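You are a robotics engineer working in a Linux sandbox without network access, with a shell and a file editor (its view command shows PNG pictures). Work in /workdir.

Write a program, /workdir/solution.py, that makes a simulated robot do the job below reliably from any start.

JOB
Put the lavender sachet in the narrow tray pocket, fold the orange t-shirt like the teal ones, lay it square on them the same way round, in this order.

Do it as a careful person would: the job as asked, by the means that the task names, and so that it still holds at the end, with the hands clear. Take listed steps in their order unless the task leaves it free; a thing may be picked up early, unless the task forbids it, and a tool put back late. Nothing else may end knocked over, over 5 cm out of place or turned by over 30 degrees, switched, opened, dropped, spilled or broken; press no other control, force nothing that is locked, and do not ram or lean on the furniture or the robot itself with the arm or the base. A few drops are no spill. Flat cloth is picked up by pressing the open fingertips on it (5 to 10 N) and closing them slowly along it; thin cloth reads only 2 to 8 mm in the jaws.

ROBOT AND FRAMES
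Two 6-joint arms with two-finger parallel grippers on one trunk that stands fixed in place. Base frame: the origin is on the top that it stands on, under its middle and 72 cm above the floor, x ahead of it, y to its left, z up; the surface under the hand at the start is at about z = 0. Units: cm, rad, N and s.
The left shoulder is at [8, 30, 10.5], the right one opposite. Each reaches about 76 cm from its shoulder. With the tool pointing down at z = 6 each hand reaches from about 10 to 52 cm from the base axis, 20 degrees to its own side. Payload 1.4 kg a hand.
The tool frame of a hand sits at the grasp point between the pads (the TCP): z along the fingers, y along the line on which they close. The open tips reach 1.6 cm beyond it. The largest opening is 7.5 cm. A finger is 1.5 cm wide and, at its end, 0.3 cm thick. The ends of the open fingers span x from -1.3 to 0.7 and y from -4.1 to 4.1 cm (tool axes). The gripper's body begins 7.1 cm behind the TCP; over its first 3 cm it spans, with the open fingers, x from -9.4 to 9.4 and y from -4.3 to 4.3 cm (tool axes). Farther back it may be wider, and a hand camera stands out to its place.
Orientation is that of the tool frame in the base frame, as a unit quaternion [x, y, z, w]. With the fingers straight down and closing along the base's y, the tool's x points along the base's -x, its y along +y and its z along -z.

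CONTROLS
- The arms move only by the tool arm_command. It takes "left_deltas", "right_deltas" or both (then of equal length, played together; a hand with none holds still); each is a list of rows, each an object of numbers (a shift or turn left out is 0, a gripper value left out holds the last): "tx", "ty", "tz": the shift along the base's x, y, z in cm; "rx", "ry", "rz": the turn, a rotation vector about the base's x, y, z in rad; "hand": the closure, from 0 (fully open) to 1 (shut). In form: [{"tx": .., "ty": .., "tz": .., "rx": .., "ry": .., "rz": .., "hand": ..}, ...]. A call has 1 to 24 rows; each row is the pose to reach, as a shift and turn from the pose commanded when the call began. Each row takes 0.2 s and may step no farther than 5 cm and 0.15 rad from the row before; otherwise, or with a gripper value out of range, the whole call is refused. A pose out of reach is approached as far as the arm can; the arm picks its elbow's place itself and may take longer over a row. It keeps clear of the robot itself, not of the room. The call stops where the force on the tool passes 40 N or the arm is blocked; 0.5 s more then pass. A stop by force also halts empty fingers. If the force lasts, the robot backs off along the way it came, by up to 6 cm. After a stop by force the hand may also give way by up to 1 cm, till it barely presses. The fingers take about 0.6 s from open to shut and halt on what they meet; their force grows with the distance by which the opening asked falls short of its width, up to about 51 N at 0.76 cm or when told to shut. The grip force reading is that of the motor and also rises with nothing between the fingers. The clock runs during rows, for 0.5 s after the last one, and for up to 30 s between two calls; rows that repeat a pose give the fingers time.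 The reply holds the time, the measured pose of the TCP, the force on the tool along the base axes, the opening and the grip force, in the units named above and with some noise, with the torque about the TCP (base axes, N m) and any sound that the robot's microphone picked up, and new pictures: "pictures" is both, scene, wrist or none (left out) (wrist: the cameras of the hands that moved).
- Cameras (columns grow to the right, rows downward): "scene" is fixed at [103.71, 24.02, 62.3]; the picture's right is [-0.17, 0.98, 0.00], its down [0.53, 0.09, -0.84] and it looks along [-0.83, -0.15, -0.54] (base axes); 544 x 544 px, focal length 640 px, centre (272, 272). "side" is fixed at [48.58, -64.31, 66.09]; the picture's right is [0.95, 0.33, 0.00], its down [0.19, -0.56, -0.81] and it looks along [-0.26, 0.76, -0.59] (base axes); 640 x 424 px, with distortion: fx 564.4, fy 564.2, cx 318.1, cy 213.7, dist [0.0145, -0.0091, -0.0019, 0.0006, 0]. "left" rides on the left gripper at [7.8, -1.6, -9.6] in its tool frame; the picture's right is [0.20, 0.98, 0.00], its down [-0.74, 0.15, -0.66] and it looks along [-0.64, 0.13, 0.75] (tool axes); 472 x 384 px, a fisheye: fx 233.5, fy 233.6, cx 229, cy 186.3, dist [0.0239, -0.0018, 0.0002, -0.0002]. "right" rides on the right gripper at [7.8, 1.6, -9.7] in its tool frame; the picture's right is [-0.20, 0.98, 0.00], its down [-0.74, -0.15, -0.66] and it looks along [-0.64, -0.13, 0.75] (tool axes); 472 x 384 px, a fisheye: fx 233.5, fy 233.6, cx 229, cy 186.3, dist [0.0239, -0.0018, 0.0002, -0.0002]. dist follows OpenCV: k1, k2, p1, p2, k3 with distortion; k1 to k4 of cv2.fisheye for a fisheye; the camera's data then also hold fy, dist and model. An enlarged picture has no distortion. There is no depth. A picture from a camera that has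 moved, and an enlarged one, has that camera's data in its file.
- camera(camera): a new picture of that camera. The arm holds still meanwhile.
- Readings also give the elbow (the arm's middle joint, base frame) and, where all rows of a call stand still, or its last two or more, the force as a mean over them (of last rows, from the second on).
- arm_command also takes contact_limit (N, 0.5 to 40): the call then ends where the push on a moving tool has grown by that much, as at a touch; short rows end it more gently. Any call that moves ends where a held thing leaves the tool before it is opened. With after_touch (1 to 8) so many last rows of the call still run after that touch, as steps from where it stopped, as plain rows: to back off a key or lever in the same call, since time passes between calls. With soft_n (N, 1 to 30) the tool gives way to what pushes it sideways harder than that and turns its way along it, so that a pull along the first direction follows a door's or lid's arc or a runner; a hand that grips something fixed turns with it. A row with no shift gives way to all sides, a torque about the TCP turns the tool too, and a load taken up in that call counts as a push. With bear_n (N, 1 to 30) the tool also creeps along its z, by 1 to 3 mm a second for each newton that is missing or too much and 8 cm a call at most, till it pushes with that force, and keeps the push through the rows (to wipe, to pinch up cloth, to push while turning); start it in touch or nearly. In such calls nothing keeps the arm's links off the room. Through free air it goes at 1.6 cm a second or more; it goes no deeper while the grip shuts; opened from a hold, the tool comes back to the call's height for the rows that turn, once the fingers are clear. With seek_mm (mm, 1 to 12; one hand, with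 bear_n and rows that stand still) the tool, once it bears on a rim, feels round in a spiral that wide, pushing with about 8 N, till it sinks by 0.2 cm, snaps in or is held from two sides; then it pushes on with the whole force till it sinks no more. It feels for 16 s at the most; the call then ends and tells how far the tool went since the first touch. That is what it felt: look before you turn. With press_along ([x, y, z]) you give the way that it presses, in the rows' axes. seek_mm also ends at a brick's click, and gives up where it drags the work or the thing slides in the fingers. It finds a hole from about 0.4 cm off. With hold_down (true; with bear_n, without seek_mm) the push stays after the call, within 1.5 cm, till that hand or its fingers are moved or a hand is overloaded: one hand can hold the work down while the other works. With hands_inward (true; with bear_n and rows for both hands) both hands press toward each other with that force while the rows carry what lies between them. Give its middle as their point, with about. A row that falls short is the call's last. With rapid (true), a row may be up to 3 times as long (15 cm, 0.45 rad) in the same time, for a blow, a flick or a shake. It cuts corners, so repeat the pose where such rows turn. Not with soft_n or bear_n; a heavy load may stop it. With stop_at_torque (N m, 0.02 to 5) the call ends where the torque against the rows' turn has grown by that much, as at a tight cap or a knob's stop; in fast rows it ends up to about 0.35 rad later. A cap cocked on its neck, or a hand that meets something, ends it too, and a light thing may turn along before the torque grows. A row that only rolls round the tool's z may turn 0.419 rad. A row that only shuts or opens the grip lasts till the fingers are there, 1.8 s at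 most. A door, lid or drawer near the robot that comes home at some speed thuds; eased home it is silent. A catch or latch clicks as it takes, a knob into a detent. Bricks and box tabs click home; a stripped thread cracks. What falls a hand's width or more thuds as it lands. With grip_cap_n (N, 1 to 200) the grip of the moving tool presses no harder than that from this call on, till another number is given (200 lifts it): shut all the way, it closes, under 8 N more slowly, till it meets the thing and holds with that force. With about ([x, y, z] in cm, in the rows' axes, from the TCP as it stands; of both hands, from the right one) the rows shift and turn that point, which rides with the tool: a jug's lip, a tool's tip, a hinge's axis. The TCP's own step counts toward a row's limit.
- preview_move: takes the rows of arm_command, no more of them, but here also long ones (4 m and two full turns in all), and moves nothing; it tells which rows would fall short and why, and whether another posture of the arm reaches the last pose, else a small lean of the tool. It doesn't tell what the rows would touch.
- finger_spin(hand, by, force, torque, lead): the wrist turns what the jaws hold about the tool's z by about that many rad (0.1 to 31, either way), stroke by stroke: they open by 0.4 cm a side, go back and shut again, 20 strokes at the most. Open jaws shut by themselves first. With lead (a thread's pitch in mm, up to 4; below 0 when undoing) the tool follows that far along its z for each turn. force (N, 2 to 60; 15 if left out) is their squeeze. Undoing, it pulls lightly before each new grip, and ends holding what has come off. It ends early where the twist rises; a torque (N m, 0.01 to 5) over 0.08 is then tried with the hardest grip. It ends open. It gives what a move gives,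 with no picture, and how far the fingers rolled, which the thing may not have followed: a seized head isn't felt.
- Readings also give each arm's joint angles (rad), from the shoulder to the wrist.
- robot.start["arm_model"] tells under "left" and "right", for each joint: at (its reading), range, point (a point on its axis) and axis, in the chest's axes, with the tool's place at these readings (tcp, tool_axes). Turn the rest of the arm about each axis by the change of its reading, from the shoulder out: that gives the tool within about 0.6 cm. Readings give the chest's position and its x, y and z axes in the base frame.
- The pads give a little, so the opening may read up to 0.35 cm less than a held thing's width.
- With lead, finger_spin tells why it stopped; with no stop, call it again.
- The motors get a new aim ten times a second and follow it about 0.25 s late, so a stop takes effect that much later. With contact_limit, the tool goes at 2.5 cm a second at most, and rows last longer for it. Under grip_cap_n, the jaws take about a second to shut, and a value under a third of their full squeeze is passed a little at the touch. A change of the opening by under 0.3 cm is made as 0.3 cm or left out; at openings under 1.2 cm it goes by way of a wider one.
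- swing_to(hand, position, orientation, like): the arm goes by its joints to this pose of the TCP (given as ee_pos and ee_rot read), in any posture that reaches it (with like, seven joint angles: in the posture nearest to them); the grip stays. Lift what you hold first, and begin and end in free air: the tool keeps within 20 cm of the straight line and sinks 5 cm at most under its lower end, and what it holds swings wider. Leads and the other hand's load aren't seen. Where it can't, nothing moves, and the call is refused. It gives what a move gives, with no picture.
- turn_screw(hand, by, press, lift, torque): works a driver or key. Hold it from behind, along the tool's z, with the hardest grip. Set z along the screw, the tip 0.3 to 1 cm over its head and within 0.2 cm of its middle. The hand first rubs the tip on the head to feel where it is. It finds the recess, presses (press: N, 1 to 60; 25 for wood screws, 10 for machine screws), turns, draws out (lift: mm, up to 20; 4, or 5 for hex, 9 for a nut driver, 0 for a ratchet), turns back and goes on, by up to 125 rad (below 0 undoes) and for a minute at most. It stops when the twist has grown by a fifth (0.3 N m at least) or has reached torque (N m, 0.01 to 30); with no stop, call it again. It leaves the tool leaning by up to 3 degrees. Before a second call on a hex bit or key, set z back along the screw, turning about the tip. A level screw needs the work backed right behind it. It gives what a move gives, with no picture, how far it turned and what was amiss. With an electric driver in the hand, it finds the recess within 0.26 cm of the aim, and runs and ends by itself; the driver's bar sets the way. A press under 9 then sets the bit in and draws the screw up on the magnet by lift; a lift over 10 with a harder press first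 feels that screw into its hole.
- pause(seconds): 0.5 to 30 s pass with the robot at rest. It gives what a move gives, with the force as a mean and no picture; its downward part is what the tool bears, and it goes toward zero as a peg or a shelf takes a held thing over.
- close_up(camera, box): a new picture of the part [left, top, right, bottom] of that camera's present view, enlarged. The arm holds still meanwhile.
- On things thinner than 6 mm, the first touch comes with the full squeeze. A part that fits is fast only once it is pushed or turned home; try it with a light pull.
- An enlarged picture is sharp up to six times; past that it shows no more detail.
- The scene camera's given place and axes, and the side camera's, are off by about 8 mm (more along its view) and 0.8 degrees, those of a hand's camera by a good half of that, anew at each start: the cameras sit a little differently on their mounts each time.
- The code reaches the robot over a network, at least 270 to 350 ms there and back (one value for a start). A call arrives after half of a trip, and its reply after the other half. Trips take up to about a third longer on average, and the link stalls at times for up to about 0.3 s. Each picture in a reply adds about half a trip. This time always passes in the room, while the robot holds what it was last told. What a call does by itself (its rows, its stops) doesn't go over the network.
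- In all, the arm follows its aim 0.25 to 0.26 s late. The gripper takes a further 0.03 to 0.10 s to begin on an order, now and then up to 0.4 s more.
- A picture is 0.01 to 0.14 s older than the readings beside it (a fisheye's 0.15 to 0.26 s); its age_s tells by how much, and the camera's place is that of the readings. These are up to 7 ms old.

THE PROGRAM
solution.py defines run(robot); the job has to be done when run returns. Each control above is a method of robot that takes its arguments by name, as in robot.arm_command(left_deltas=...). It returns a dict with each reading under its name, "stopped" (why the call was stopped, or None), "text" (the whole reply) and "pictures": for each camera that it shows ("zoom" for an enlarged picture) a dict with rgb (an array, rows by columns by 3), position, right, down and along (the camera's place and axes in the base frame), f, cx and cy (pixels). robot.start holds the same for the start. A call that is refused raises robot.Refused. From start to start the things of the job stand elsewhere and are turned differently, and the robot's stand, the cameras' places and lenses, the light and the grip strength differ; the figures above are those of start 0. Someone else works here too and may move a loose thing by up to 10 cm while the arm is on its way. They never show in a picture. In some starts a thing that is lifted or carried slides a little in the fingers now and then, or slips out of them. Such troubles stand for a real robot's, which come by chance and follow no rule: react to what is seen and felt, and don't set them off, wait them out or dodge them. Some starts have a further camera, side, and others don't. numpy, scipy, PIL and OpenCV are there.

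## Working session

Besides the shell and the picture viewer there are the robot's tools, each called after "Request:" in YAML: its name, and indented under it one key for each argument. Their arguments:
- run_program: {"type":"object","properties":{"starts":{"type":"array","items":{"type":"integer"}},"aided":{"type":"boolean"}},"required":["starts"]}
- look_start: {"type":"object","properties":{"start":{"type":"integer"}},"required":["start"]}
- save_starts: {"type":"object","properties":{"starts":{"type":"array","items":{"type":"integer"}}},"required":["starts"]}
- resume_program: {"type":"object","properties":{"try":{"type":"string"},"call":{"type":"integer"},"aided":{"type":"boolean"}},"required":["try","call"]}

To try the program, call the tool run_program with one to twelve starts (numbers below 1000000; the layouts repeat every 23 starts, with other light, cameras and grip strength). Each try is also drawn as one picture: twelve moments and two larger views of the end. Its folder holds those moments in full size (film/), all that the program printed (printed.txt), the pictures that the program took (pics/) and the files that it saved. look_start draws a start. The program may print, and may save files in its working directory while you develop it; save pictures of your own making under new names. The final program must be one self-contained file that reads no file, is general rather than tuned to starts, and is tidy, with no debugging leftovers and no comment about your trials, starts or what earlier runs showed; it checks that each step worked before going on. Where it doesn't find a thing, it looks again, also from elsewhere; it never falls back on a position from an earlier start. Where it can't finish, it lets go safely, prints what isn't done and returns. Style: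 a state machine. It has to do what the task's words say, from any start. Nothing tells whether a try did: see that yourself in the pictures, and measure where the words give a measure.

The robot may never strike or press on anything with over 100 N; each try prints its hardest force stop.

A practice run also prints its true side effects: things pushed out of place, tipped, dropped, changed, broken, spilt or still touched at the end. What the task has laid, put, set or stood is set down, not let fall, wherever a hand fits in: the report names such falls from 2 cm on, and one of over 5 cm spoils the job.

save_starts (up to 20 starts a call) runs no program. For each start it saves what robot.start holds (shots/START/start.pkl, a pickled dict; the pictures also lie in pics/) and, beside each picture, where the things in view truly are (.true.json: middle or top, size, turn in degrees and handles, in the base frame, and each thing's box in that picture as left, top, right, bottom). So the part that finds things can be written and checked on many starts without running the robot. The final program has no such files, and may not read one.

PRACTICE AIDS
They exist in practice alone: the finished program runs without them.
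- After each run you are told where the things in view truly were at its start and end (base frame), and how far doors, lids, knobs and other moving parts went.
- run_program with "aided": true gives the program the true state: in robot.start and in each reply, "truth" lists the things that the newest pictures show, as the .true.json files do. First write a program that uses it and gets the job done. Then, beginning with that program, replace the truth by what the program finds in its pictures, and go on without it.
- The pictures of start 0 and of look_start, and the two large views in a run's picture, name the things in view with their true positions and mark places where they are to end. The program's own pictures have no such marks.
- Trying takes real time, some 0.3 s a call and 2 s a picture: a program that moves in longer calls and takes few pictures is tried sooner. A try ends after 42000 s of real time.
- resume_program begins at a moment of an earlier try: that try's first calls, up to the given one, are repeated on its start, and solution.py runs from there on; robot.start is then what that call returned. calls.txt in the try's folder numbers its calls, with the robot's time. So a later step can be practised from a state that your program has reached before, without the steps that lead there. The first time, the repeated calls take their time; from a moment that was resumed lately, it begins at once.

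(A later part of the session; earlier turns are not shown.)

View /tmp/a.png

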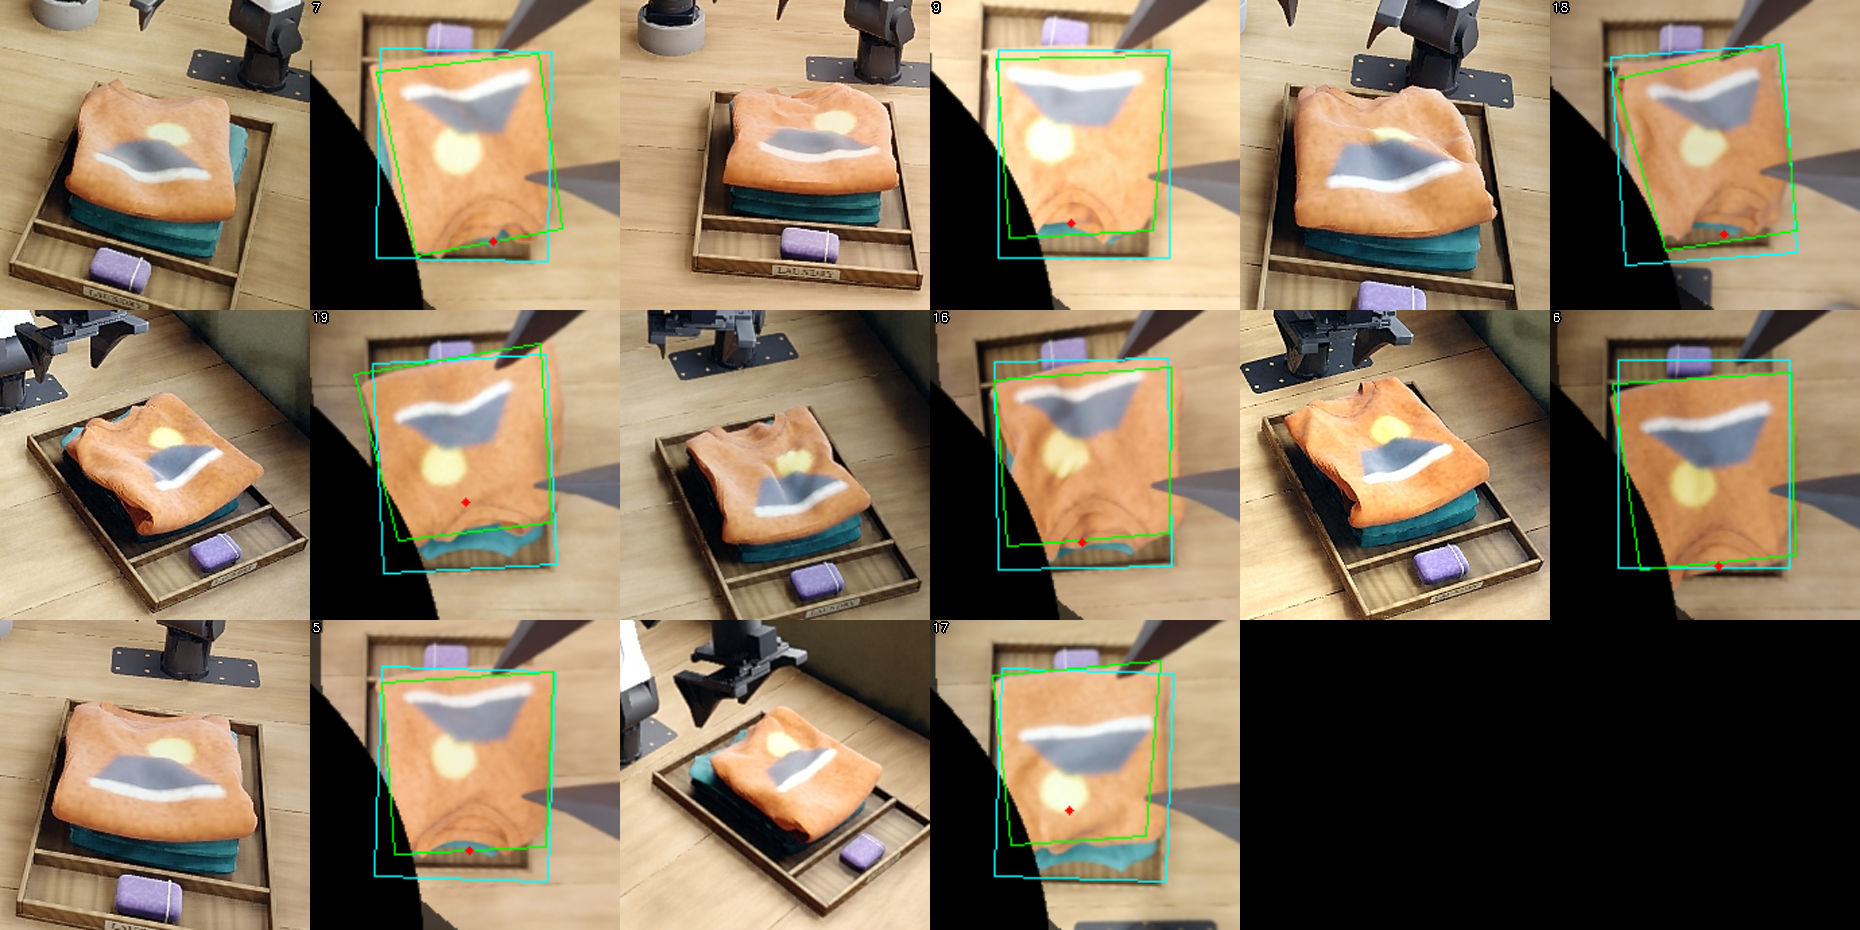

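```bash
cd /workdir && cat dev/vt2.py | head -60; for n in 7 9 22 18 19 21 16 6 1 5 15 17; do echo "== $n $(grep VARIANT runs/017_start$n/log.txt) spreads $(grep -c 'STATE spread_by_hem' runs/017_start$n/log.txt) $(grep EDGE runs/017_start$n/log.txt)"; grep -E 'MEASURE|TROUBLE|FOLD|VERDICT' runs/017_start$n/log.txt | cut -c1-200; done
```

```text
"""helpers for offline vision tests (src version)"""
import sys,glob,json,re,time,pickle,os
for f in ('a_kin','b_arms','c_see'): exec(open(f'/workdir/src/{f}.py').read())
EDGE={0:62,1:62,2:62,3:62,4:62,5:67,6:62,7:62,8:62,9:60,10:67,11:62,12:62,13:59,14:62,15:54.5,16:67,17:62,18:59,19:62,20:62,21:62,22:62}
ORDER=[6,7,9,11,13,14,16,17,18,19,21,22]
def things(n): return json.load(open(f'/workdir/shots/{n%23}/pics/000_scene.true.json'))['things']
def thing(n,name): return max((t for t in things(n) if name in t['name']),key=lambda t:t.get('centre',[0,0,0])[2])
def tablemask(n):
    t=thing(n,'laundry tray'); f=Frame(t['centre'][:2],heading(math.radians(t['yaw']-90)))
    return (GRID[...,0]>9)&(GRID[...,0]<EDGE[n%23]-1.5)&(f.t(GRID)<-13)&(f.t(GRID)>-80)
def pic(f):
    c=json.load(open(f[:-4]+'.json')); c['rgb']=cv2.imread(f)[:,:,::-1].copy()
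    for k in('position','right','down','along'): c[k]=np.array(c[k])
    return c
def tip(c,h):
    s=SIDE[h]; C=np.array([[.2*s,.98,0],[-.74,.15*s,-.66],[-.64,.13*s,.75]]); R=np.array([c['right'],c['down'],c['along']]).T@C
    U,_,V=np.linalg.svd(R); R=U@V
    return c['position']+R@[-7.8,1.6*s,11.25],R
_m={}
def handview(n,f,z):
    h='left' if 'left' in os.path.basename(f) else 'right'; c=pic(f); p,R=tip(c,h); d=os.path.dirname(f)
    if (d,h) not in _m:
        c0=pic(f'{d}/000_{h}.png'); e=mount_error(c0,*tip(c0,h),7.5); _m[d,h]=np.zeros(3) if e is None else e
    c['position']=c['position']+R@_m[d,h]; return View(c,z,p)
def draw(v,centre,reach,mask=None,pts=(),text='',size=None,polys=()):
    im=(np.clip(v.rgb,0,1)*255).astype(np.uint8)[:,:,::-1].copy(); im[~v.seen]//=3
    px=lambda p:tuple(int(round(x)) for x in ((np.asarray(p)[:2]-CORNER)*SCALE)[::-1])
    if mask is not None: cv2.drawContours(im,cv2.findContours(mask.astype(np.uint8),cv2.RETR_LIST,cv2.CHAIN_APPROX_NONE)[0],-1,(255,0,0),1)
    for P,col in polys: cv2.polylines(im,[np.array([px(p) for p in P])],True,col,1)
    for p,col in pts:
        if p is not None: cv2.circle(im,px(p),2,col,-1)
    r=int(reach*SCALE); c=px(centre); im=cv2.copyMakeBorder(im,300,300,300,300,0)[c[1]+300-r:c[1]+300+r,c[0]+300-r:c[0]+300+r][::-1,::-1].copy()
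    if size: im=cv2.resize(im,(size,size),interpolation=cv2.INTER_AREA if size<2*r else cv2.INTER_LINEAR)
    cv2.putText(im,text,(2,11),0,.4,(0,0,0),3); cv2.putText(im,text,(2,11),0,.4,(255,255,255),1); return im
def rect(f,size): return [f.point(a*size[0]/2,b*size[1]/2) for a,b in((1,1),(1,-1),(-1,-1),(-1,1))]
def grid(ims,cols,out='/tmp/a.png'):
    ims=list(ims)+[ims[0]*0]*(-len(ims)%cols); cv2.imwrite(out,np.vstack([np.hstack(ims[i:i+cols]) for i in range(0,len(ims),cols)]))
def truths(d): return {l.split()[1]:json.loads(l[l.index('{'):]) for l in open(d+'/log.txt') if l.startswith('TRUTH')}
no=lambda f:int(os.path.basename(f)[:3])
def stages(d):
    """(state tag, truth, scene file, zoom file) for each zoom of a traced run"""
    T=[(l.split()[1],json.loads(l[l.index('{'):])) for l in open(d+'/log.txt') if l.startswith('TRUTH')]
    zs=sorted(glob.glob(d+'/pics/*_zoom.png'))
    return [(tag,t,f"{d}/pics/{no(z)-1:03d}_scene.png",z) for (tag,t),z in zip(T,zs)]
== 7 VARIANT 36.0 5.0 0.8 spreads 3   EDGE 61.6
  MEASURE hem [17.5, -12.5] dir -2.1 flat False area 1449 neck s,t [41.9, 0.2]
  MEASURE hem [19.2, -14.5] dir 5.9 flat False area 1394 neck s,t [40.6, -1.6]
  MEASURE hem [17.7, -12.6] dir -5.2 flat True area 1397 neck s,t [40.1, -0.7]
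  FOLD [3.6, 2.8] expected 2.0
  FOLD [2.8, 1.4] expected 0.8
  FOLD [1.5, 3.2] expected -0.5
VERDICT s [-11.1, -7.9, 11.2, 8.9] t [5.1, -10.9, -8.0, 9.9] top 9.1 neck [-9.3, -3.3, 5.0] own [[-5.1, -4.1, 5.6], [-6.3, 1.4, 5.4], [1.9, 5.2, 6.4], [2.1, -6.7, 5.9]]
== 9 VARIANT 39.0 6.5 0.8 spreads 1   EDGE 61.2
  MEASURE hem [17.4, -14.4] dir 1.5 flat True area 1419 neck s,t [41.7, -0.1]
  FOLD [4.4, 2.8] expected 3.2
  FOLD [3.5, -1.5] expected 2.0
  FOLD [2.0, -0.2] expected -0.5
VERDICT s [-9.3, -8.5, 10.7, 10.3] t [8.2, -7.5, -9.1, 9.7] top 9.2 neck [-7.7, 1.4, 4.9] own [[-5.5, -3.0, 5.3], [-5.9, 1.6, 6.9], [1.6, 8.0, 7.0], [2.0, -4.8, 6.1]]
== 22 VARIANT 32.5 5.0 1.8 spreads 4   EDGE 61.6
  MEASURE hem [17.4, -13.8] dir -3.0 flat False area 1423 neck s,t [41.3, 1.8]
  MEASURE hem [18.4, -14.3] dir -0.1 flat False area 1387 neck s,t [41.0, 0.9]
  MEASURE hem [18.2, -13.9] dir -0.3 flat False area 1399 neck s,t [41.2, 1.8]
  MEASURE hem [18.3, -13.8] dir -1.7 flat True area 1393 neck s,t [41.2, 0.8]
  FOLD [3.6, 10.7] expected 2.0
  FOLD [2.4, 9.2] expected 0.8
VERDICT s [-8.2, 8.6, 10.5, -6.2] t [-5.7, -10.8, 8.0, 8.5] top 10.8 neck [-7.1, 1.5, 5.3] own [[-8.5, -3.7, 6.2], [-4.2, 3.3, 5.0], [0.9, -2.3, 5.2], [2.3, -3.3, 5.9]]
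== 18 VARIANT 36.0 6.5 1.8 spreads 1   EDGE 56.4
TROUBLE stow_sachet the sachet is no longer where it was seen
  MEASURE hem [11.5, -9.5] dir -1.6 flat True area 1436 neck s,t [42.5, -0.6]
  FOLD [3.4, -1.7] expected 2.1
  FOLD [2.3, -1.6] expected 0.9
  FOLD [1.0, 3.2] expected -0.5
VERDICT s [-10.2, -9.0, 11.4, 9.0] t [5.0, -9.6, -8.9, 9.2] top 9.5 neck [-8.7, -1.6, 4.9] own [[-6.6, -3.6, 6.2], [-5.4, 0.3, 6.5], [4.1, 0.4, 5.9], [4.5, -7.2, 5.6]]
== 19 VARIANT 39.0 5.0 0.8 spreads 1   EDGE 61.6
  MEASURE hem [16.8, 2.1] dir 1.3 flat True area 1500 neck s,t [43.0, -0.3]
  FOLD [4.0, 3.0] expected 2.8
  FOLD [3.4, -0.0] expected 1.6
  FOLD [2.5, 1.2] expected -0.5
VERDICT s [-8.0, -6.9, 12.7, 10.4] t [7.8, -9.3, -9.0, 11.6] top 9.1 neck [-4.2, 0.1, 5.0] own [[-2.9, -2.2, 5.7], [-3.5, 4.5, 5.6], [1.5, 2.6, 5.3], [6.3, -5.6, 5.7]]
== 21 VARIANT 32.5 6.5 0.8 spreads 2   EDGE 60.0
TROUBLE check_flat the collar doesn't show
  MEASURE hem [16.1, -15.8] dir -4.1 flat True area 1476 neck s,t [41.2, 1.6]
TROUBLE fold_in_half the left hand cannot work at [ 58.  -11.9   4.8]
TROUBLE fold_in_half the left hand cannot work at [ 58.  -12.    4.8]
TROUBLE fold_in_half the left hand cannot work at [ 57.8 -12.1   4.8]
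TROUBLE fold_in_half the left hand cannot work at [ 57.9 -11.4   4.8]
VERDICT s [-15.2, 23.3, 26.9, -15.5] t [-44.1, -46.1, -30.0, -27.0] top 3.2 neck [25.8, -36.9, 0.2] own [[-15.9, -41.8, 1.1], [-8.6, -25.8, 2.5], [17.8, -35.5, 1.3], [16.3, -45.9, 2.1]]
== 16 VARIANT 36.0 5.0 1.8 spreads 1   EDGE 65.4
  MEASURE hem [18.9, -10.4] dir -1.1 flat True area 1387 neck s,t [42.1, 0.1]
  FOLD [1.9, 4.7] expected 1.6
  FOLD [1.1, 0.7] expected 0.4
  FOLD [-0.1, 0.3] expected -0.5
VERDICT s [-8.9, -7.8, 10.4, 9.4] t [8.5, -9.4, -9.9, 9.5] top 9.7 neck [-8.6, 0.3, 5.2] own [[-7.8, -3.9, 5.5], [-6.4, 2.8, 6.0], [2.4, 3.7, 6.4], [5.1, -4.4, 5.5]]
== 6 VARIANT 39.0 6.5 1.8 spreads 1   EDGE 60.6
  MEASURE hem [16.5, -4.3] dir 2.5 flat True area 1351 neck s,t [42.0, -0.1]
  FOLD [1.5, -1.6] expected 1.0
  FOLD [0.5, 0.6] expected -0.2
  FOLD [-0.3, 2.6] expected -0.5
VERDICT s [-11.5, -10.0, 10.0, 8.7] t [7.0, -10.0, -9.5, 10.0] top 9.1 neck [-11.3, -1.7, 4.8] own [[-5.6, -2.4, 5.7], [-6.5, 0.9, 6.0], [-0.2, 6.0, 6.2], [1.9, -6.0, 5.7]]
== 1 VARIANT 32.5 5.0 0.8 spreads 4   EDGE 61.0
  MEASURE hem [16.6, 0.2] dir 4.8 flat False area 1466 neck s,t [42.4, -0.1]
  MEASURE hem [16.8, 1.1] dir 3.1 flat False area 1477 neck s,t [42.1, -1.2]
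  MEASURE hem [17.0, 0.7] dir 5.3 flat False area 1414 neck s,t [41.5, -1.5]
  MEASURE hem [17.0, 1.4] dir 1.2 flat False area 1443 neck s,t [41.8, 0.4]
VERDICT s [0.5, 13.8, 13.3, -2.9] t [-7.7, -8.3, 9.8, 4.2] top 20.1 neck [-0.5, 0.2, 12.1] own [[3.7, -2.7, 13.2], [2.4, 1.6, 13.0], [10.6, 0.6, 10.7], [10.0, -7.4, 10.7]]
== 5 VARIANT 36.0 6.5 0.8 spreads 1   EDGE 66.0
  MEASURE hem [19.7, -7.4] dir 0.0 flat True area 1368 neck s,t [41.7, -0.1]
  FOLD [2.8, 2.6] expected 2.3
  FOLD [2.6, 1.3] expected 1.1
  FOLD [1.4, 4.7] expected -0.5
VERDICT s [-9.0, -7.7, 11.5, 9.8] t [7.5, -9.2, -9.3, 9.4] top 9.0 neck [-8.5, -0.8, 4.9] own [[-5.9, -3.6, 5.3], [-3.8, 2.5, 5.4], [4.1, 0.6, 5.6], [6.7, -6.2, 6.0]]
== 15 VARIANT 39.0 5.0 1.8 spreads 4   EDGE 55.8
  MEASURE hem [12.2, 2.8] dir -2.3 flat False area 1382 neck s,t [42.1, 0.9]
  MEASURE hem [12.0, 2.7] dir 3.0 flat False area 1347 neck s,t [41.9, -0.2]
  MEASURE hem [12.4, 3.6] dir 1.2 flat False area 1363 neck s,t [42.0, 0.6]
  MEASURE hem [12.2, 4.1] dir -0.6 flat False area 1373 neck s,t [42.0, 1.1]
  FOLD None expected 1.7
  FOLD [0.4, 21.4] expected 0.5
VERDICT s [-11.0, -8.2, 13.0, 6.4] t [6.7, -7.0, -5.8, 9.5] top 12.1 neck [-10.0, 1.3, 5.5] own [[1.2, -0.4, 4.9], [-5.6, 3.5, 5.8], [1.1, 4.4, 9.0], [2.9, -6.6, 4.8]]
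== 17 VARIANT 32.5 6.5 1.8 spreads 1   EDGE 61.2
TROUBLE stow_sachet the sachet is no longer where it was seen
  MEASURE hem [16.8, 2.3] dir 3.2 flat True area 1455 neck s,t [42.5, -1.0]
  FOLD [3.6, -6.7] expected 2.7
  FOLD [2.1, 1.0] expected 1.5
  FOLD [1.9, 3.2] expected -0.5
VERDICT s [-8.0, -6.5, 12.7, 10.4] t [7.6, -6.9, -7.9, 10.4] top 9.4 neck [-3.9, 1.4, 4.9] own [[-1.4, -1.7, 5.8], [-1.8, 0.2, 5.6], [1.2, 1.9, 6.6], [6.3, 0.5, 5.4]]
```

```bash
cd /workdir; cat sheet2.py; cat /tmp/flat.py
```

```text
"""sheet2.py out cell run tags starts... : one row per start; tags = comma list of tag[:index] of the traced zooms"""
import sys,glob,json,os,numpy as np,cv2
out,cell,run,tags=sys.argv[1],int(sys.argv[2]),sys.argv[3],sys.argv[4].split(',')
rows=[]
for n in sys.argv[5:]:
    d=f'runs/{run}_start{n}'; T=[l.split()[1] for l in open(d+'/log.txt') if l.startswith('TRUTH')]; zs=sorted(glob.glob(d+'/pics/*_zoom.png')); ims=[]
    for t in tags:
        name,_,i=t.partition(':'); c=np.zeros((int(cell*.85),cell,3),np.uint8); fs=[z for k,z in zip(T,zs) if k==name]
        try:
            f=fs[int(i or 0)]; im=cv2.imread(f); s=min(cell/im.shape[1],c.shape[0]/im.shape[0]); im=cv2.resize(im,None,fx=s,fy=s,interpolation=cv2.INTER_AREA)[:c.shape[0],:cell]; c[:im.shape[0],:im.shape[1]]=im
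            for col,w in (((0,0,0),3),((255,255,255),1)): cv2.putText(c,n+':'+os.path.basename(f)[:3],(2,12),0,.45,col,w)
        except IndexError: pass
        ims.append(c)
    rows.append(np.hstack(ims))
k=int(os.environ.get('K',1)); rows+=[rows[0]*0]*(-len(rows)%k)
cv2.imwrite(out,np.vstack([np.hstack(rows[i:i+k]) for i in range(0,len(rows),k)]))
exec(open('/workdir/dev/vt2.py').read())
run=sys.argv[1]; tags=sys.argv[2].split(','); ims=[]
for n in map(int,sys.argv[3:]):
    d=f'runs/{run}_start{n}'
    if not os.path.exists(d+'/log.txt'): continue
    st=stages(d)
    for tg in tags:
        name,_,i=tg.partition(':'); c=[x for x in st if x[0]==name]
        try: tag,t,f,z=c[int(i or 0)]
        except IndexError: ims.append(np.zeros((310,310,3),np.uint8)); continue
        v=View(pic(f),0.4); m=v.shirt(tablemask(n))
        pts=[(p,(0,255,0)) for p in t['own_corners']]+[(t['neck'],(0,0,255))]
        ims.append(draw(v,GRID[m].mean(0),27,m,pts,f'{n}:{no(f)}',310))
grid(ims,6)
```

```bash
cd /workdir && cat src/a_kin.py src/b_arms.py
```

```text
"""Puts the sachet in the tray's pocket, then spreads, folds and stacks the t-shirt.

Lengths are in cm, angles in rad, and the position of a hand is that of its fingertips.
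"""
import math
from collections import Counter, namedtuple

import cv2
import numpy as np
from scipy import ndimage, stats
from scipy.spatial.transform import Rotation


class Trouble(Exception):
    """A step did not go as planned."""


class Slipped(Trouble):
    """What a hand held has left its fingers."""


# ---------------------------------------------------------------- geometry

HANDS = ('left', 'right')
SIDE = {'left': 1.0, 'right': -1.0}
OTHER = {'left': 'right', 'right': 'left'}
DOWN = np.diag([-1.0, 1.0, -1.0])
UP = np.array([0.0, 0.0, 1.0])


def wrap(a):
    return (a + math.pi) % (2 * math.pi) - math.pi


def norm(v):
    return np.linalg.norm(v, axis=-1)


def unit(v):
    return np.asarray(v, float) / (norm(v) + 1e-9)


def angle(v):
    return math.atan2(v[1], v[0])


def heading(a):
    return np.array([math.cos(a), math.sin(a)])


def left_of(v):
    return np.array([-v[1], v[0]])


def at(xy, z):
    return np.array([xy[0], xy[1], z], float)


def turn(vector):
    return Rotation.from_rotvec(vector).as_matrix()


def turn_between(start, end):
    return Rotation.from_matrix(end @ start.T).as_rotvec()


def lean(R, toward, by):
    """R with the fingers swung toward a level direction."""
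    return turn([by * toward[1], -by * toward[0], 0.0]) @ R


def tool(yaw):
    """Fingers straight down, the camera looking along `yaw` and the jaws closing across it."""
    return turn([0, 0, yaw]) @ DOWN


class Frame:
    """Level axes: s runs along `along`, t to its left."""

    def __init__(self, origin, along):
        self.origin, self.along = np.asarray(origin, float), unit(along)
        self.across = left_of(self.along)

    def point(self, s, t=0.0):
        return self.origin + s * self.along + t * self.across

    def s(self, xy):
        return (xy - self.origin) @ self.along

    def t(self, xy):
        return (xy - self.origin) @ self.across

    def covers(self, xy, size, margin=0.0):
        return (abs(self.s(xy)) < size[0] / 2 + margin) & (abs(self.t(xy)) < size[1] / 2 + margin)


# ---------------------------------------------------------------- reach and clearance

BASE = {'left': np.array([6.0, 30.0]), 'right': np.array([6.0, -30.0])}
UPPER, FORE, BEND, WRIST, TOOL_Z, TOOL_X, TIP = 26.4, 25.22, 0.2402, 7.4, 18.23, 4.41, 1.6
Q_LOW = np.array([-2.4, -1.45, 0.3, -1.49, -1.45, -2.0])
Q_HIGH = np.array([2.4, 2.0, 2.8, 1.49, 1.45, 2.0])

# Spheres that cover the left arm: link, place in the link's axes, radius. The last two are its camera.
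SPHERES = np.array([
    (0, 0, 0, -8.5, 4.6), (0, 2.5, 0, 0.6, 4.7), (0, 7.9, 0, -4.1, 1.9),
    (1, 0, 0, 3.1, 5.1), (1, 0.6, 0, 8.7, 3.7), (1, 0, 0, 15, 3.6), (1, 0, 0, 20, 3.4), (1, 0, 0, 26.4, 4.3),
    (2, -4, 0, 5, 3.3), (2, -3, 0, 10, 3.3), (2, -2, 0, 15, 2.8), (2, -1, 0, 20, 2.6),
    (2, 0, 3, 25.2, 3), (2, 0, -3, 25.2, 3),
    (3, -4, 0, 2.5, 2.8), (3, -4.7, 0, 7.4, 2.8), (3, -8.5, 0, 7.6, 3), (4, 0, 0, 0.5, 3), (4, 0, 0, 4.2, 2.8),
    (5, 0, 2.6, -1.4, 0.7), (5, 0, -2.6, -1.4, 0.7), (5, -2.4, 3, -4.6, 1.4), (5, -2.4, -3, -4.6, 1.4),
    (5, -7.6, 2.9, -9.8, 2.1), (5, -7.6, -2.9, -9.8, 2.1), (5, -1.2, 3.3, -9.4, 2), (5, -1.2, -3.3, -9.4, 2),
    (5, 3.7, -1.1, -14.3, 1.3), (5, 7.7, -1.7, -12, 1.8)])
LINK, RADIUS = SPHERES[:, 0].astype(int), SPHERES[:, 4]
WHOLE_ARM, SHOULDER, GRIPPER, GRIPPER_BODY = slice(None), slice(0, 6), slice(-10, None), slice(-6, None)


def small_turns():
    """Rotations of growing size, finely spaced at first."""
    fine, coarse = (np.mgrid[-n:n + 1, -n:n + 1, -n:n + 1].reshape(3, -1).T * step for n, step in ((7, 0.035), (14, 0.11)))
    vectors = np.vstack([fine, coarse[norm(coarse) > 0.25]])
    return turn(vectors[np.argsort(norm(vectors), kind='stable')[:12000]])


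NUDGES = small_turns()


def azimuth(hand, p):
    return angle(np.asarray(p[:2]) - BASE[hand])


def off_base(hand, p):
    """The position nearest p that is far enough from the arm's base, and from the trunk, for a hand at that height."""
    for centre, least in ((BASE[hand], min(10.5 + 0.35 * p[2], 14.0)), (np.zeros(2), 11.0)):
        p = at(centre + unit(p[:2] - centre) * max(norm(p[:2] - centre), least), p[2])
    return p


def farthest_x(hand, y, z):
    """How far ahead a hand gets at this y and z."""
    radius = 2.0 + math.sqrt(74.0 ** 2 - (z - 10.5) ** 2)
    return BASE[hand][0] + math.sqrt(radius ** 2 - (y - BASE[hand][1]) ** 2)


def joints(hand, p, R):
    """Joint angles for fingertip poses of any leading shape; zero where the wrist is over the base."""
    wrist = p - TOOL_Z * R[..., 2] - TOOL_X * R[..., 0]
    offset, z = wrist[..., :2] - BASE[hand], R[..., 2]
    yaw, radius = np.arctan2(offset[..., 1], offset[..., 0]), norm(offset)
    c, s = np.cos(yaw), np.sin(yaw)
    side = np.arcsin(np.clip(c * z[..., 1] - s * z[..., 0], -1, 1))
    pitch = (np.arctan2(c * z[..., 0] + s * z[..., 1], z[..., 2]) + 1) % (2 * math.pi) - 1
    r, h = radius - WRIST * np.sin(pitch) - 2.0, wrist[..., 2] - WRIST * np.cos(pitch) - 10.5
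    elbow = np.arccos(np.clip((r * r + h * h - UPPER ** 2 - FORE ** 2) / (2 * UPPER * FORE), -1, 1))
    shoulder = np.arctan2(r, h) - np.arctan2(FORE * np.sin(elbow), UPPER + FORE * np.cos(elbow))
    unrolled = np.stack([np.cos(pitch) * c, np.cos(pitch) * s, -np.sin(pitch)], -1)
    roll = np.arctan2(-(unrolled * R[..., 1]).sum(-1), (unrolled * R[..., 0]).sum(-1))
    return np.stack([yaw, shoulder, elbow, pitch - shoulder - elbow - BEND, side, roll], -1) * (radius > 3.0)[..., None]


def spheres(hand, p, R):
    """Centres of the spheres that cover an arm."""
    q = joints(hand, p, R)
    c, s, o = np.cos(q[..., 0]), np.sin(q[..., 0]), np.zeros_like(q[..., 0])
    out, left, up = np.stack([c, s, o], -1), np.stack([-s, c, o], -1), np.stack([o, o, o + 1], -1)

    def pitched(a):
        cos, sin = np.cos(a)[..., None], np.sin(a)[..., None]
        return np.stack([cos * out - sin * up, left, sin * out + cos * up], -1)

    axes = [pitched(a) for a in (o, q[..., 1], q[..., 1:3].sum(-1), q[..., 1:4].sum(-1) + BEND)]
    axes += [np.stack([axes[3][..., 0], np.cross(R[..., 2], axes[3][..., 0]), R[..., 2]], -1), R + 0 * axes[0]]
    origins = [at(BASE[hand], 10.5) + 0 * out]
    for step in (2 * out, UPPER * axes[1][..., 2], FORE * axes[2][..., 2], WRIST * axes[3][..., 2]):
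        origins.append(origins[-1] + step)
    origins.append(p + 0 * out)
    local = SPHERES[:, 1:4].copy()
    local[-2:, 1] *= SIDE[hand]
    return np.stack(origins, -2)[..., LINK, :] + (np.stack(axes, -3)[..., LINK, :, :] @ local[..., None])[..., 0]


def gap(a, b, part_a=WHOLE_ARM, part_b=WHOLE_ARM):
    """Least distance between two sets of spheres."""
    a, b = a[..., part_a, :], b[..., part_b, :]
    squared = (a * a).sum(-1)[..., :, None] + (b * b).sum(-1)[..., None, :] - 2 * a @ np.swapaxes(b, -1, -2)
    return (np.sqrt(np.maximum(squared, 0)) - RADIUS[part_a, None] - RADIUS[part_b]).min((-1, -2))


def attitudes(inward, tilt=0.0, dip=0.0, turned=(-1, 1), firm=1.0):
    """Orientations that close about along `inward`, each with a cost.

    The hand leans across its jaws by about `tilt`, and along them by about `dip`, which lowers the outer finger.
    `turned` lists the sides (+1: left of `inward`) to which its camera may look.
    """
    swerves = [0, -0.12, 0.12, -0.25, 0.25, -0.45, 0.45, -0.7, 0.7, -1.0, 1.0]
    dips = dip + np.arange(-1.0, 0.7, 0.2) if dip else [0.0]
    swerve, side, t, d = (v.ravel() for v in np.meshgrid(swerves, turned, np.arange(-0.8, 0.81, 0.1), dips))
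    yaw = angle(inward) + swerve + side * math.pi / 2
    R = Rotation.from_euler('ZXY', np.c_[yaw, -side * d, -t]).as_matrix() @ DOWN
    cost = firm * abs(swerve) + 0.8 * abs(t - tilt) + 1.5 * np.maximum(-t, 0) * (dip == 0) + 1.5 * abs(d - dip)
    return R, cost


class Space:
    """Tells which hand poses are within reach and clear of the robot, the table, what stands on it and a wall beside it."""

    def __init__(self):
        self.blocks, self.wall = [], np.inf

    def height(self, xy):
        z = np.zeros(xy.shape[:-1])
        for frame, size in self.blocks:
            z = np.maximum(z, size[2] * frame.covers(xy, size, 1.5))
        return z

    def allows(self, hand, p, R, margin=0.0, other=None):
        q = joints(hand, p, R)
        ok = ((q > Q_LOW + margin) & (q < Q_HIGH - margin)).all(-1)
        if ok.any():
            c = spheres(hand, np.broadcast_to(p, R.shape[:-1])[ok], R[ok])
            body, pole = c[:, GRIPPER_BODY], np.where(c[..., 2] - RADIUS < 10, 6.0, 3.5)
            clear = gap(c, c, GRIPPER, SHOULDER) > 1.3 + 15 * margin
            clear &= ((norm(c[..., :2]) - RADIUS > pole) & (c[..., 1] + RADIUS < self.wall)).all(-1)
            clear &= (body[..., 2] - RADIUS[GRIPPER_BODY] > self.height(body[..., :2]) + 0.3).all(-1)
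            if other is not None:
                clear &= gap(c, other[ok] if other.ndim == 3 else other) > 1.2 + 15 * margin
            ok[ok] = clear
        return ok

    def fit(self, hand, p, R, margin=0.0, other=None):
        """An allowed orientation near R: leant outward if that helps, else turned any way."""
        leant = turn(np.arange(0, 2.2, 0.025)[:, None] * at(-left_of(heading(azimuth(hand, p))), 0)) @ R
        q = joints(hand, p, leant)
        R = leant[((q > Q_LOW + margin) & (q < Q_HIGH - margin))[:, 1:4].all(-1).argmax()]
        for nudges in np.split(NUDGES, [1, 100, 500, 1500, 3500, 7000]):
            ok = self.allows(hand, p, nudges @ R, margin, other)
            if ok.any():
                return nudges[ok.argmax()] @ R
        raise Trouble(f'the {hand} hand cannot reach {np.round(p, 1)}')

    def choose(self, wishes, other=None):
        """The cheapest orientations that suit one or both hands. wishes: hand -> (positions, orientations, costs)."""
        options = {}
        for hand, (positions, R, cost) in wishes.items():
            cost = cost + 0.05 * abs(joints(hand, positions[0], R)[:, 5])
            for p in positions:
                ok = self.allows(hand, p, R, 0.03, other)
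                R, cost = R[ok], cost[ok]
                if not len(R):
                    raise Trouble(f'the {hand} hand cannot work at {np.round(p, 1)}')
            order = np.argsort(cost)
            order = np.r_[order[:50], order[50::1 + len(order) // 60]]
            options[hand] = R[order], cost[order], spheres(hand, positions[0], R[order])
        if len(options) == 1:
            return {hand: R[0] for hand, (R, _, _) in options.items()}
        (R_left, cost_left, left), (R_right, cost_right, right) = options['left'], options['right']
        room = gap(left[:, None], right[None])
        total = np.where(room > 1.8, cost_left[:, None] + cost_right + 0.15 * np.maximum(3.5 - room, 0), np.inf)
        i, j = np.unravel_index(total.argmin(), total.shape)
        if np.isinf(total[i, j]):
            raise Trouble("the hands are in each other's way")
        return {'left': R_left[i], 'right': R_right[j]}


# ---------------------------------------------------------------- motion

# One hand's goal in a step: what is None stays as it is, and the step takes at least `rows` rows.
To = namedtuple('To', 'p R jaws rows', defaults=(None, None, None, 1))
WIDE_OPEN = 7.5


class Arms:
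    """Moves the fingertips along straight lines, turning the hands where they must to stay clear."""

    def __init__(self, robot):
        self.robot, self.reading, self.space = robot, dict(robot.start), Space()
        self.aim = {hand: self.pose(hand) for hand in HANDS}
        self.jaws = {hand: self.width(hand) for hand in HANDS}

    def pose(self, hand):
        R = Rotation.from_quat(self.reading[hand + '_ee_rot']).as_matrix()
        return np.array(self.reading[hand + '_ee_pos'], float) + TIP * R[:, 2], R

    def width(self, hand):
        return self.reading[hand + '_grip_width']

    def choose(self, wishes):
        resting = [spheres(hand, *self.aim[hand]) for hand in HANDS if hand not in wishes]
        return self.space.choose(wishes, *resting)

    def move(self, *steps, stride=4.7, look=None, **options):
        """Plays steps, each a dict of hand -> To; with `look`, it comes to rest and takes those pictures."""
        rows = self.plan(steps, stride)
        if look:
            rows = {hand: poses + poses[-1:] * 2 for hand, poses in rows.items()}
        count = max(map(len, rows.values()))
        for i in range(0, count, 24):
            if look and i + 24 >= count:
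                options['pictures'] = look
            self.send({hand: poses[i:i + 24] for hand, poses in rows.items()}, options)

    def plan(self, steps, stride):
        hands = [hand for hand in HANDS if any(hand in step for step in steps)]
        rows = {hand: [(*self.aim[hand], self.jaws[hand])] for hand in hands}
        for step in steps:
            start = {hand: To(*rows[hand][-1]) for hand in hands}
            goal = {hand: To(*(a if b is None else b for a, b in zip(start[hand], step.get(hand, To())))) for hand in hands}
            ends = {hand: (np.array([goal[hand].p], float), np.array([goal[hand].R])) for hand in hands}
            self.make_feasible(ends, 0.02)
            shift = {hand: ends[hand][0][0] - start[hand].p for hand in hands}
            spin = {hand: turn_between(start[hand].R, ends[hand][1][0]) for hand in hands}
            n = math.ceil(max(max(goal[hand].rows, norm(shift[hand]) / stride, norm(spin[hand]) / 0.14) for hand in hands))
            f = np.arange(1, n + 1)[:, None] / n
            line = {hand: (start[hand].p + f * shift[hand], turn(f * spin[hand]) @ start[hand].R) for hand in hands}
            self.make_feasible(line, 0.0)
            for hand in hands:
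                rows[hand] += zip(*line[hand], start[hand].jaws + f[:, 0] * (goal[hand].jaws - start[hand].jaws))
        return self.subdivided(rows)

    def make_feasible(self, poses, margin):
        """Turns the hands in rows of poses as far as needed; the arm that reaches less far gives way."""
        order = sorted(poses, key=lambda hand: -norm(poses[hand][0][-1, :2] - BASE[hand]))
        second = OTHER[order[0]]
        other = spheres(second, *poses.get(second, self.aim[second]))
        if second in poses:
            other[:, SHOULDER.stop - 1:, 2] = 1000.0
        for hand in order:
            ps, Rs = poses[hand]
            for i in np.nonzero(~self.space.allows(hand, ps, Rs, margin, other))[0]:
                Rs[i] = self.space.fit(hand, ps[i], Rs[i], margin, other[i] if other.ndim == 3 else other)
            other = spheres(hand, ps, Rs)

    @staticmethod
    def subdivided(rows):
        """Splits rows that turn farther than the robot accepts."""
        out = {hand: [] for hand in rows}
        for i in range(1, max(map(len, rows.values()))):
            spin = {hand: turn_between(poses[i - 1][1], poses[i][1]) for hand, poses in rows.items()}
            n = max(1, *(math.ceil(norm(v) / 0.148) for v in spin.values()))
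            for hand, poses in rows.items():
                (p0, R0, jaws0), (p1, _, jaws1) = poses[i - 1:i + 1]
                for f in np.arange(1, n + 1) / n:
                    out[hand].append((p0 + f * (p1 - p0), turn(f * spin[hand]) @ R0, jaws0 + f * (jaws1 - jaws0)))
        return out

    def send(self, rows, options):
        deltas = {}
        for hand, poses in rows.items():
            p0, R0 = self.aim[hand]
            values = [(*(p - p0 - TIP * (R - R0)[:, 2]), *turn_between(R0, R), np.clip(1 - jaws / WIDE_OPEN, 0, 1))
                      for p, R, jaws in poses]
            deltas[hand + '_deltas'] = [dict(zip(('tx', 'ty', 'tz', 'rx', 'ry', 'rz', 'hand'), map(float, v))) for v in values]
        try:
            reply = self.robot.arm_command(**deltas, **options)
            fault = reply['stopped'] or ('a hand fell short' if 'out of reach' in reply['text'] else None)
        except self.robot.Refused as refusal:
            reply, fault = self.robot.pause(seconds=0.5), str(refusal)
        self.reading.update(reply)
        for hand, poses in rows.items():
            if fault:
                gripping = self.jaws[hand] == poses[-1][2] == 0 or self.width(hand) < 1.2
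                self.aim[hand], self.jaws[hand] = self.pose(hand), 0.0 if gripping else self.width(hand)
            else:
                self.aim[hand], self.jaws[hand] = poses[-1][:2], poses[-1][2]
        if fault:
            raise (Slipped if 'left the tool' in fault else Trouble)(fault)
```

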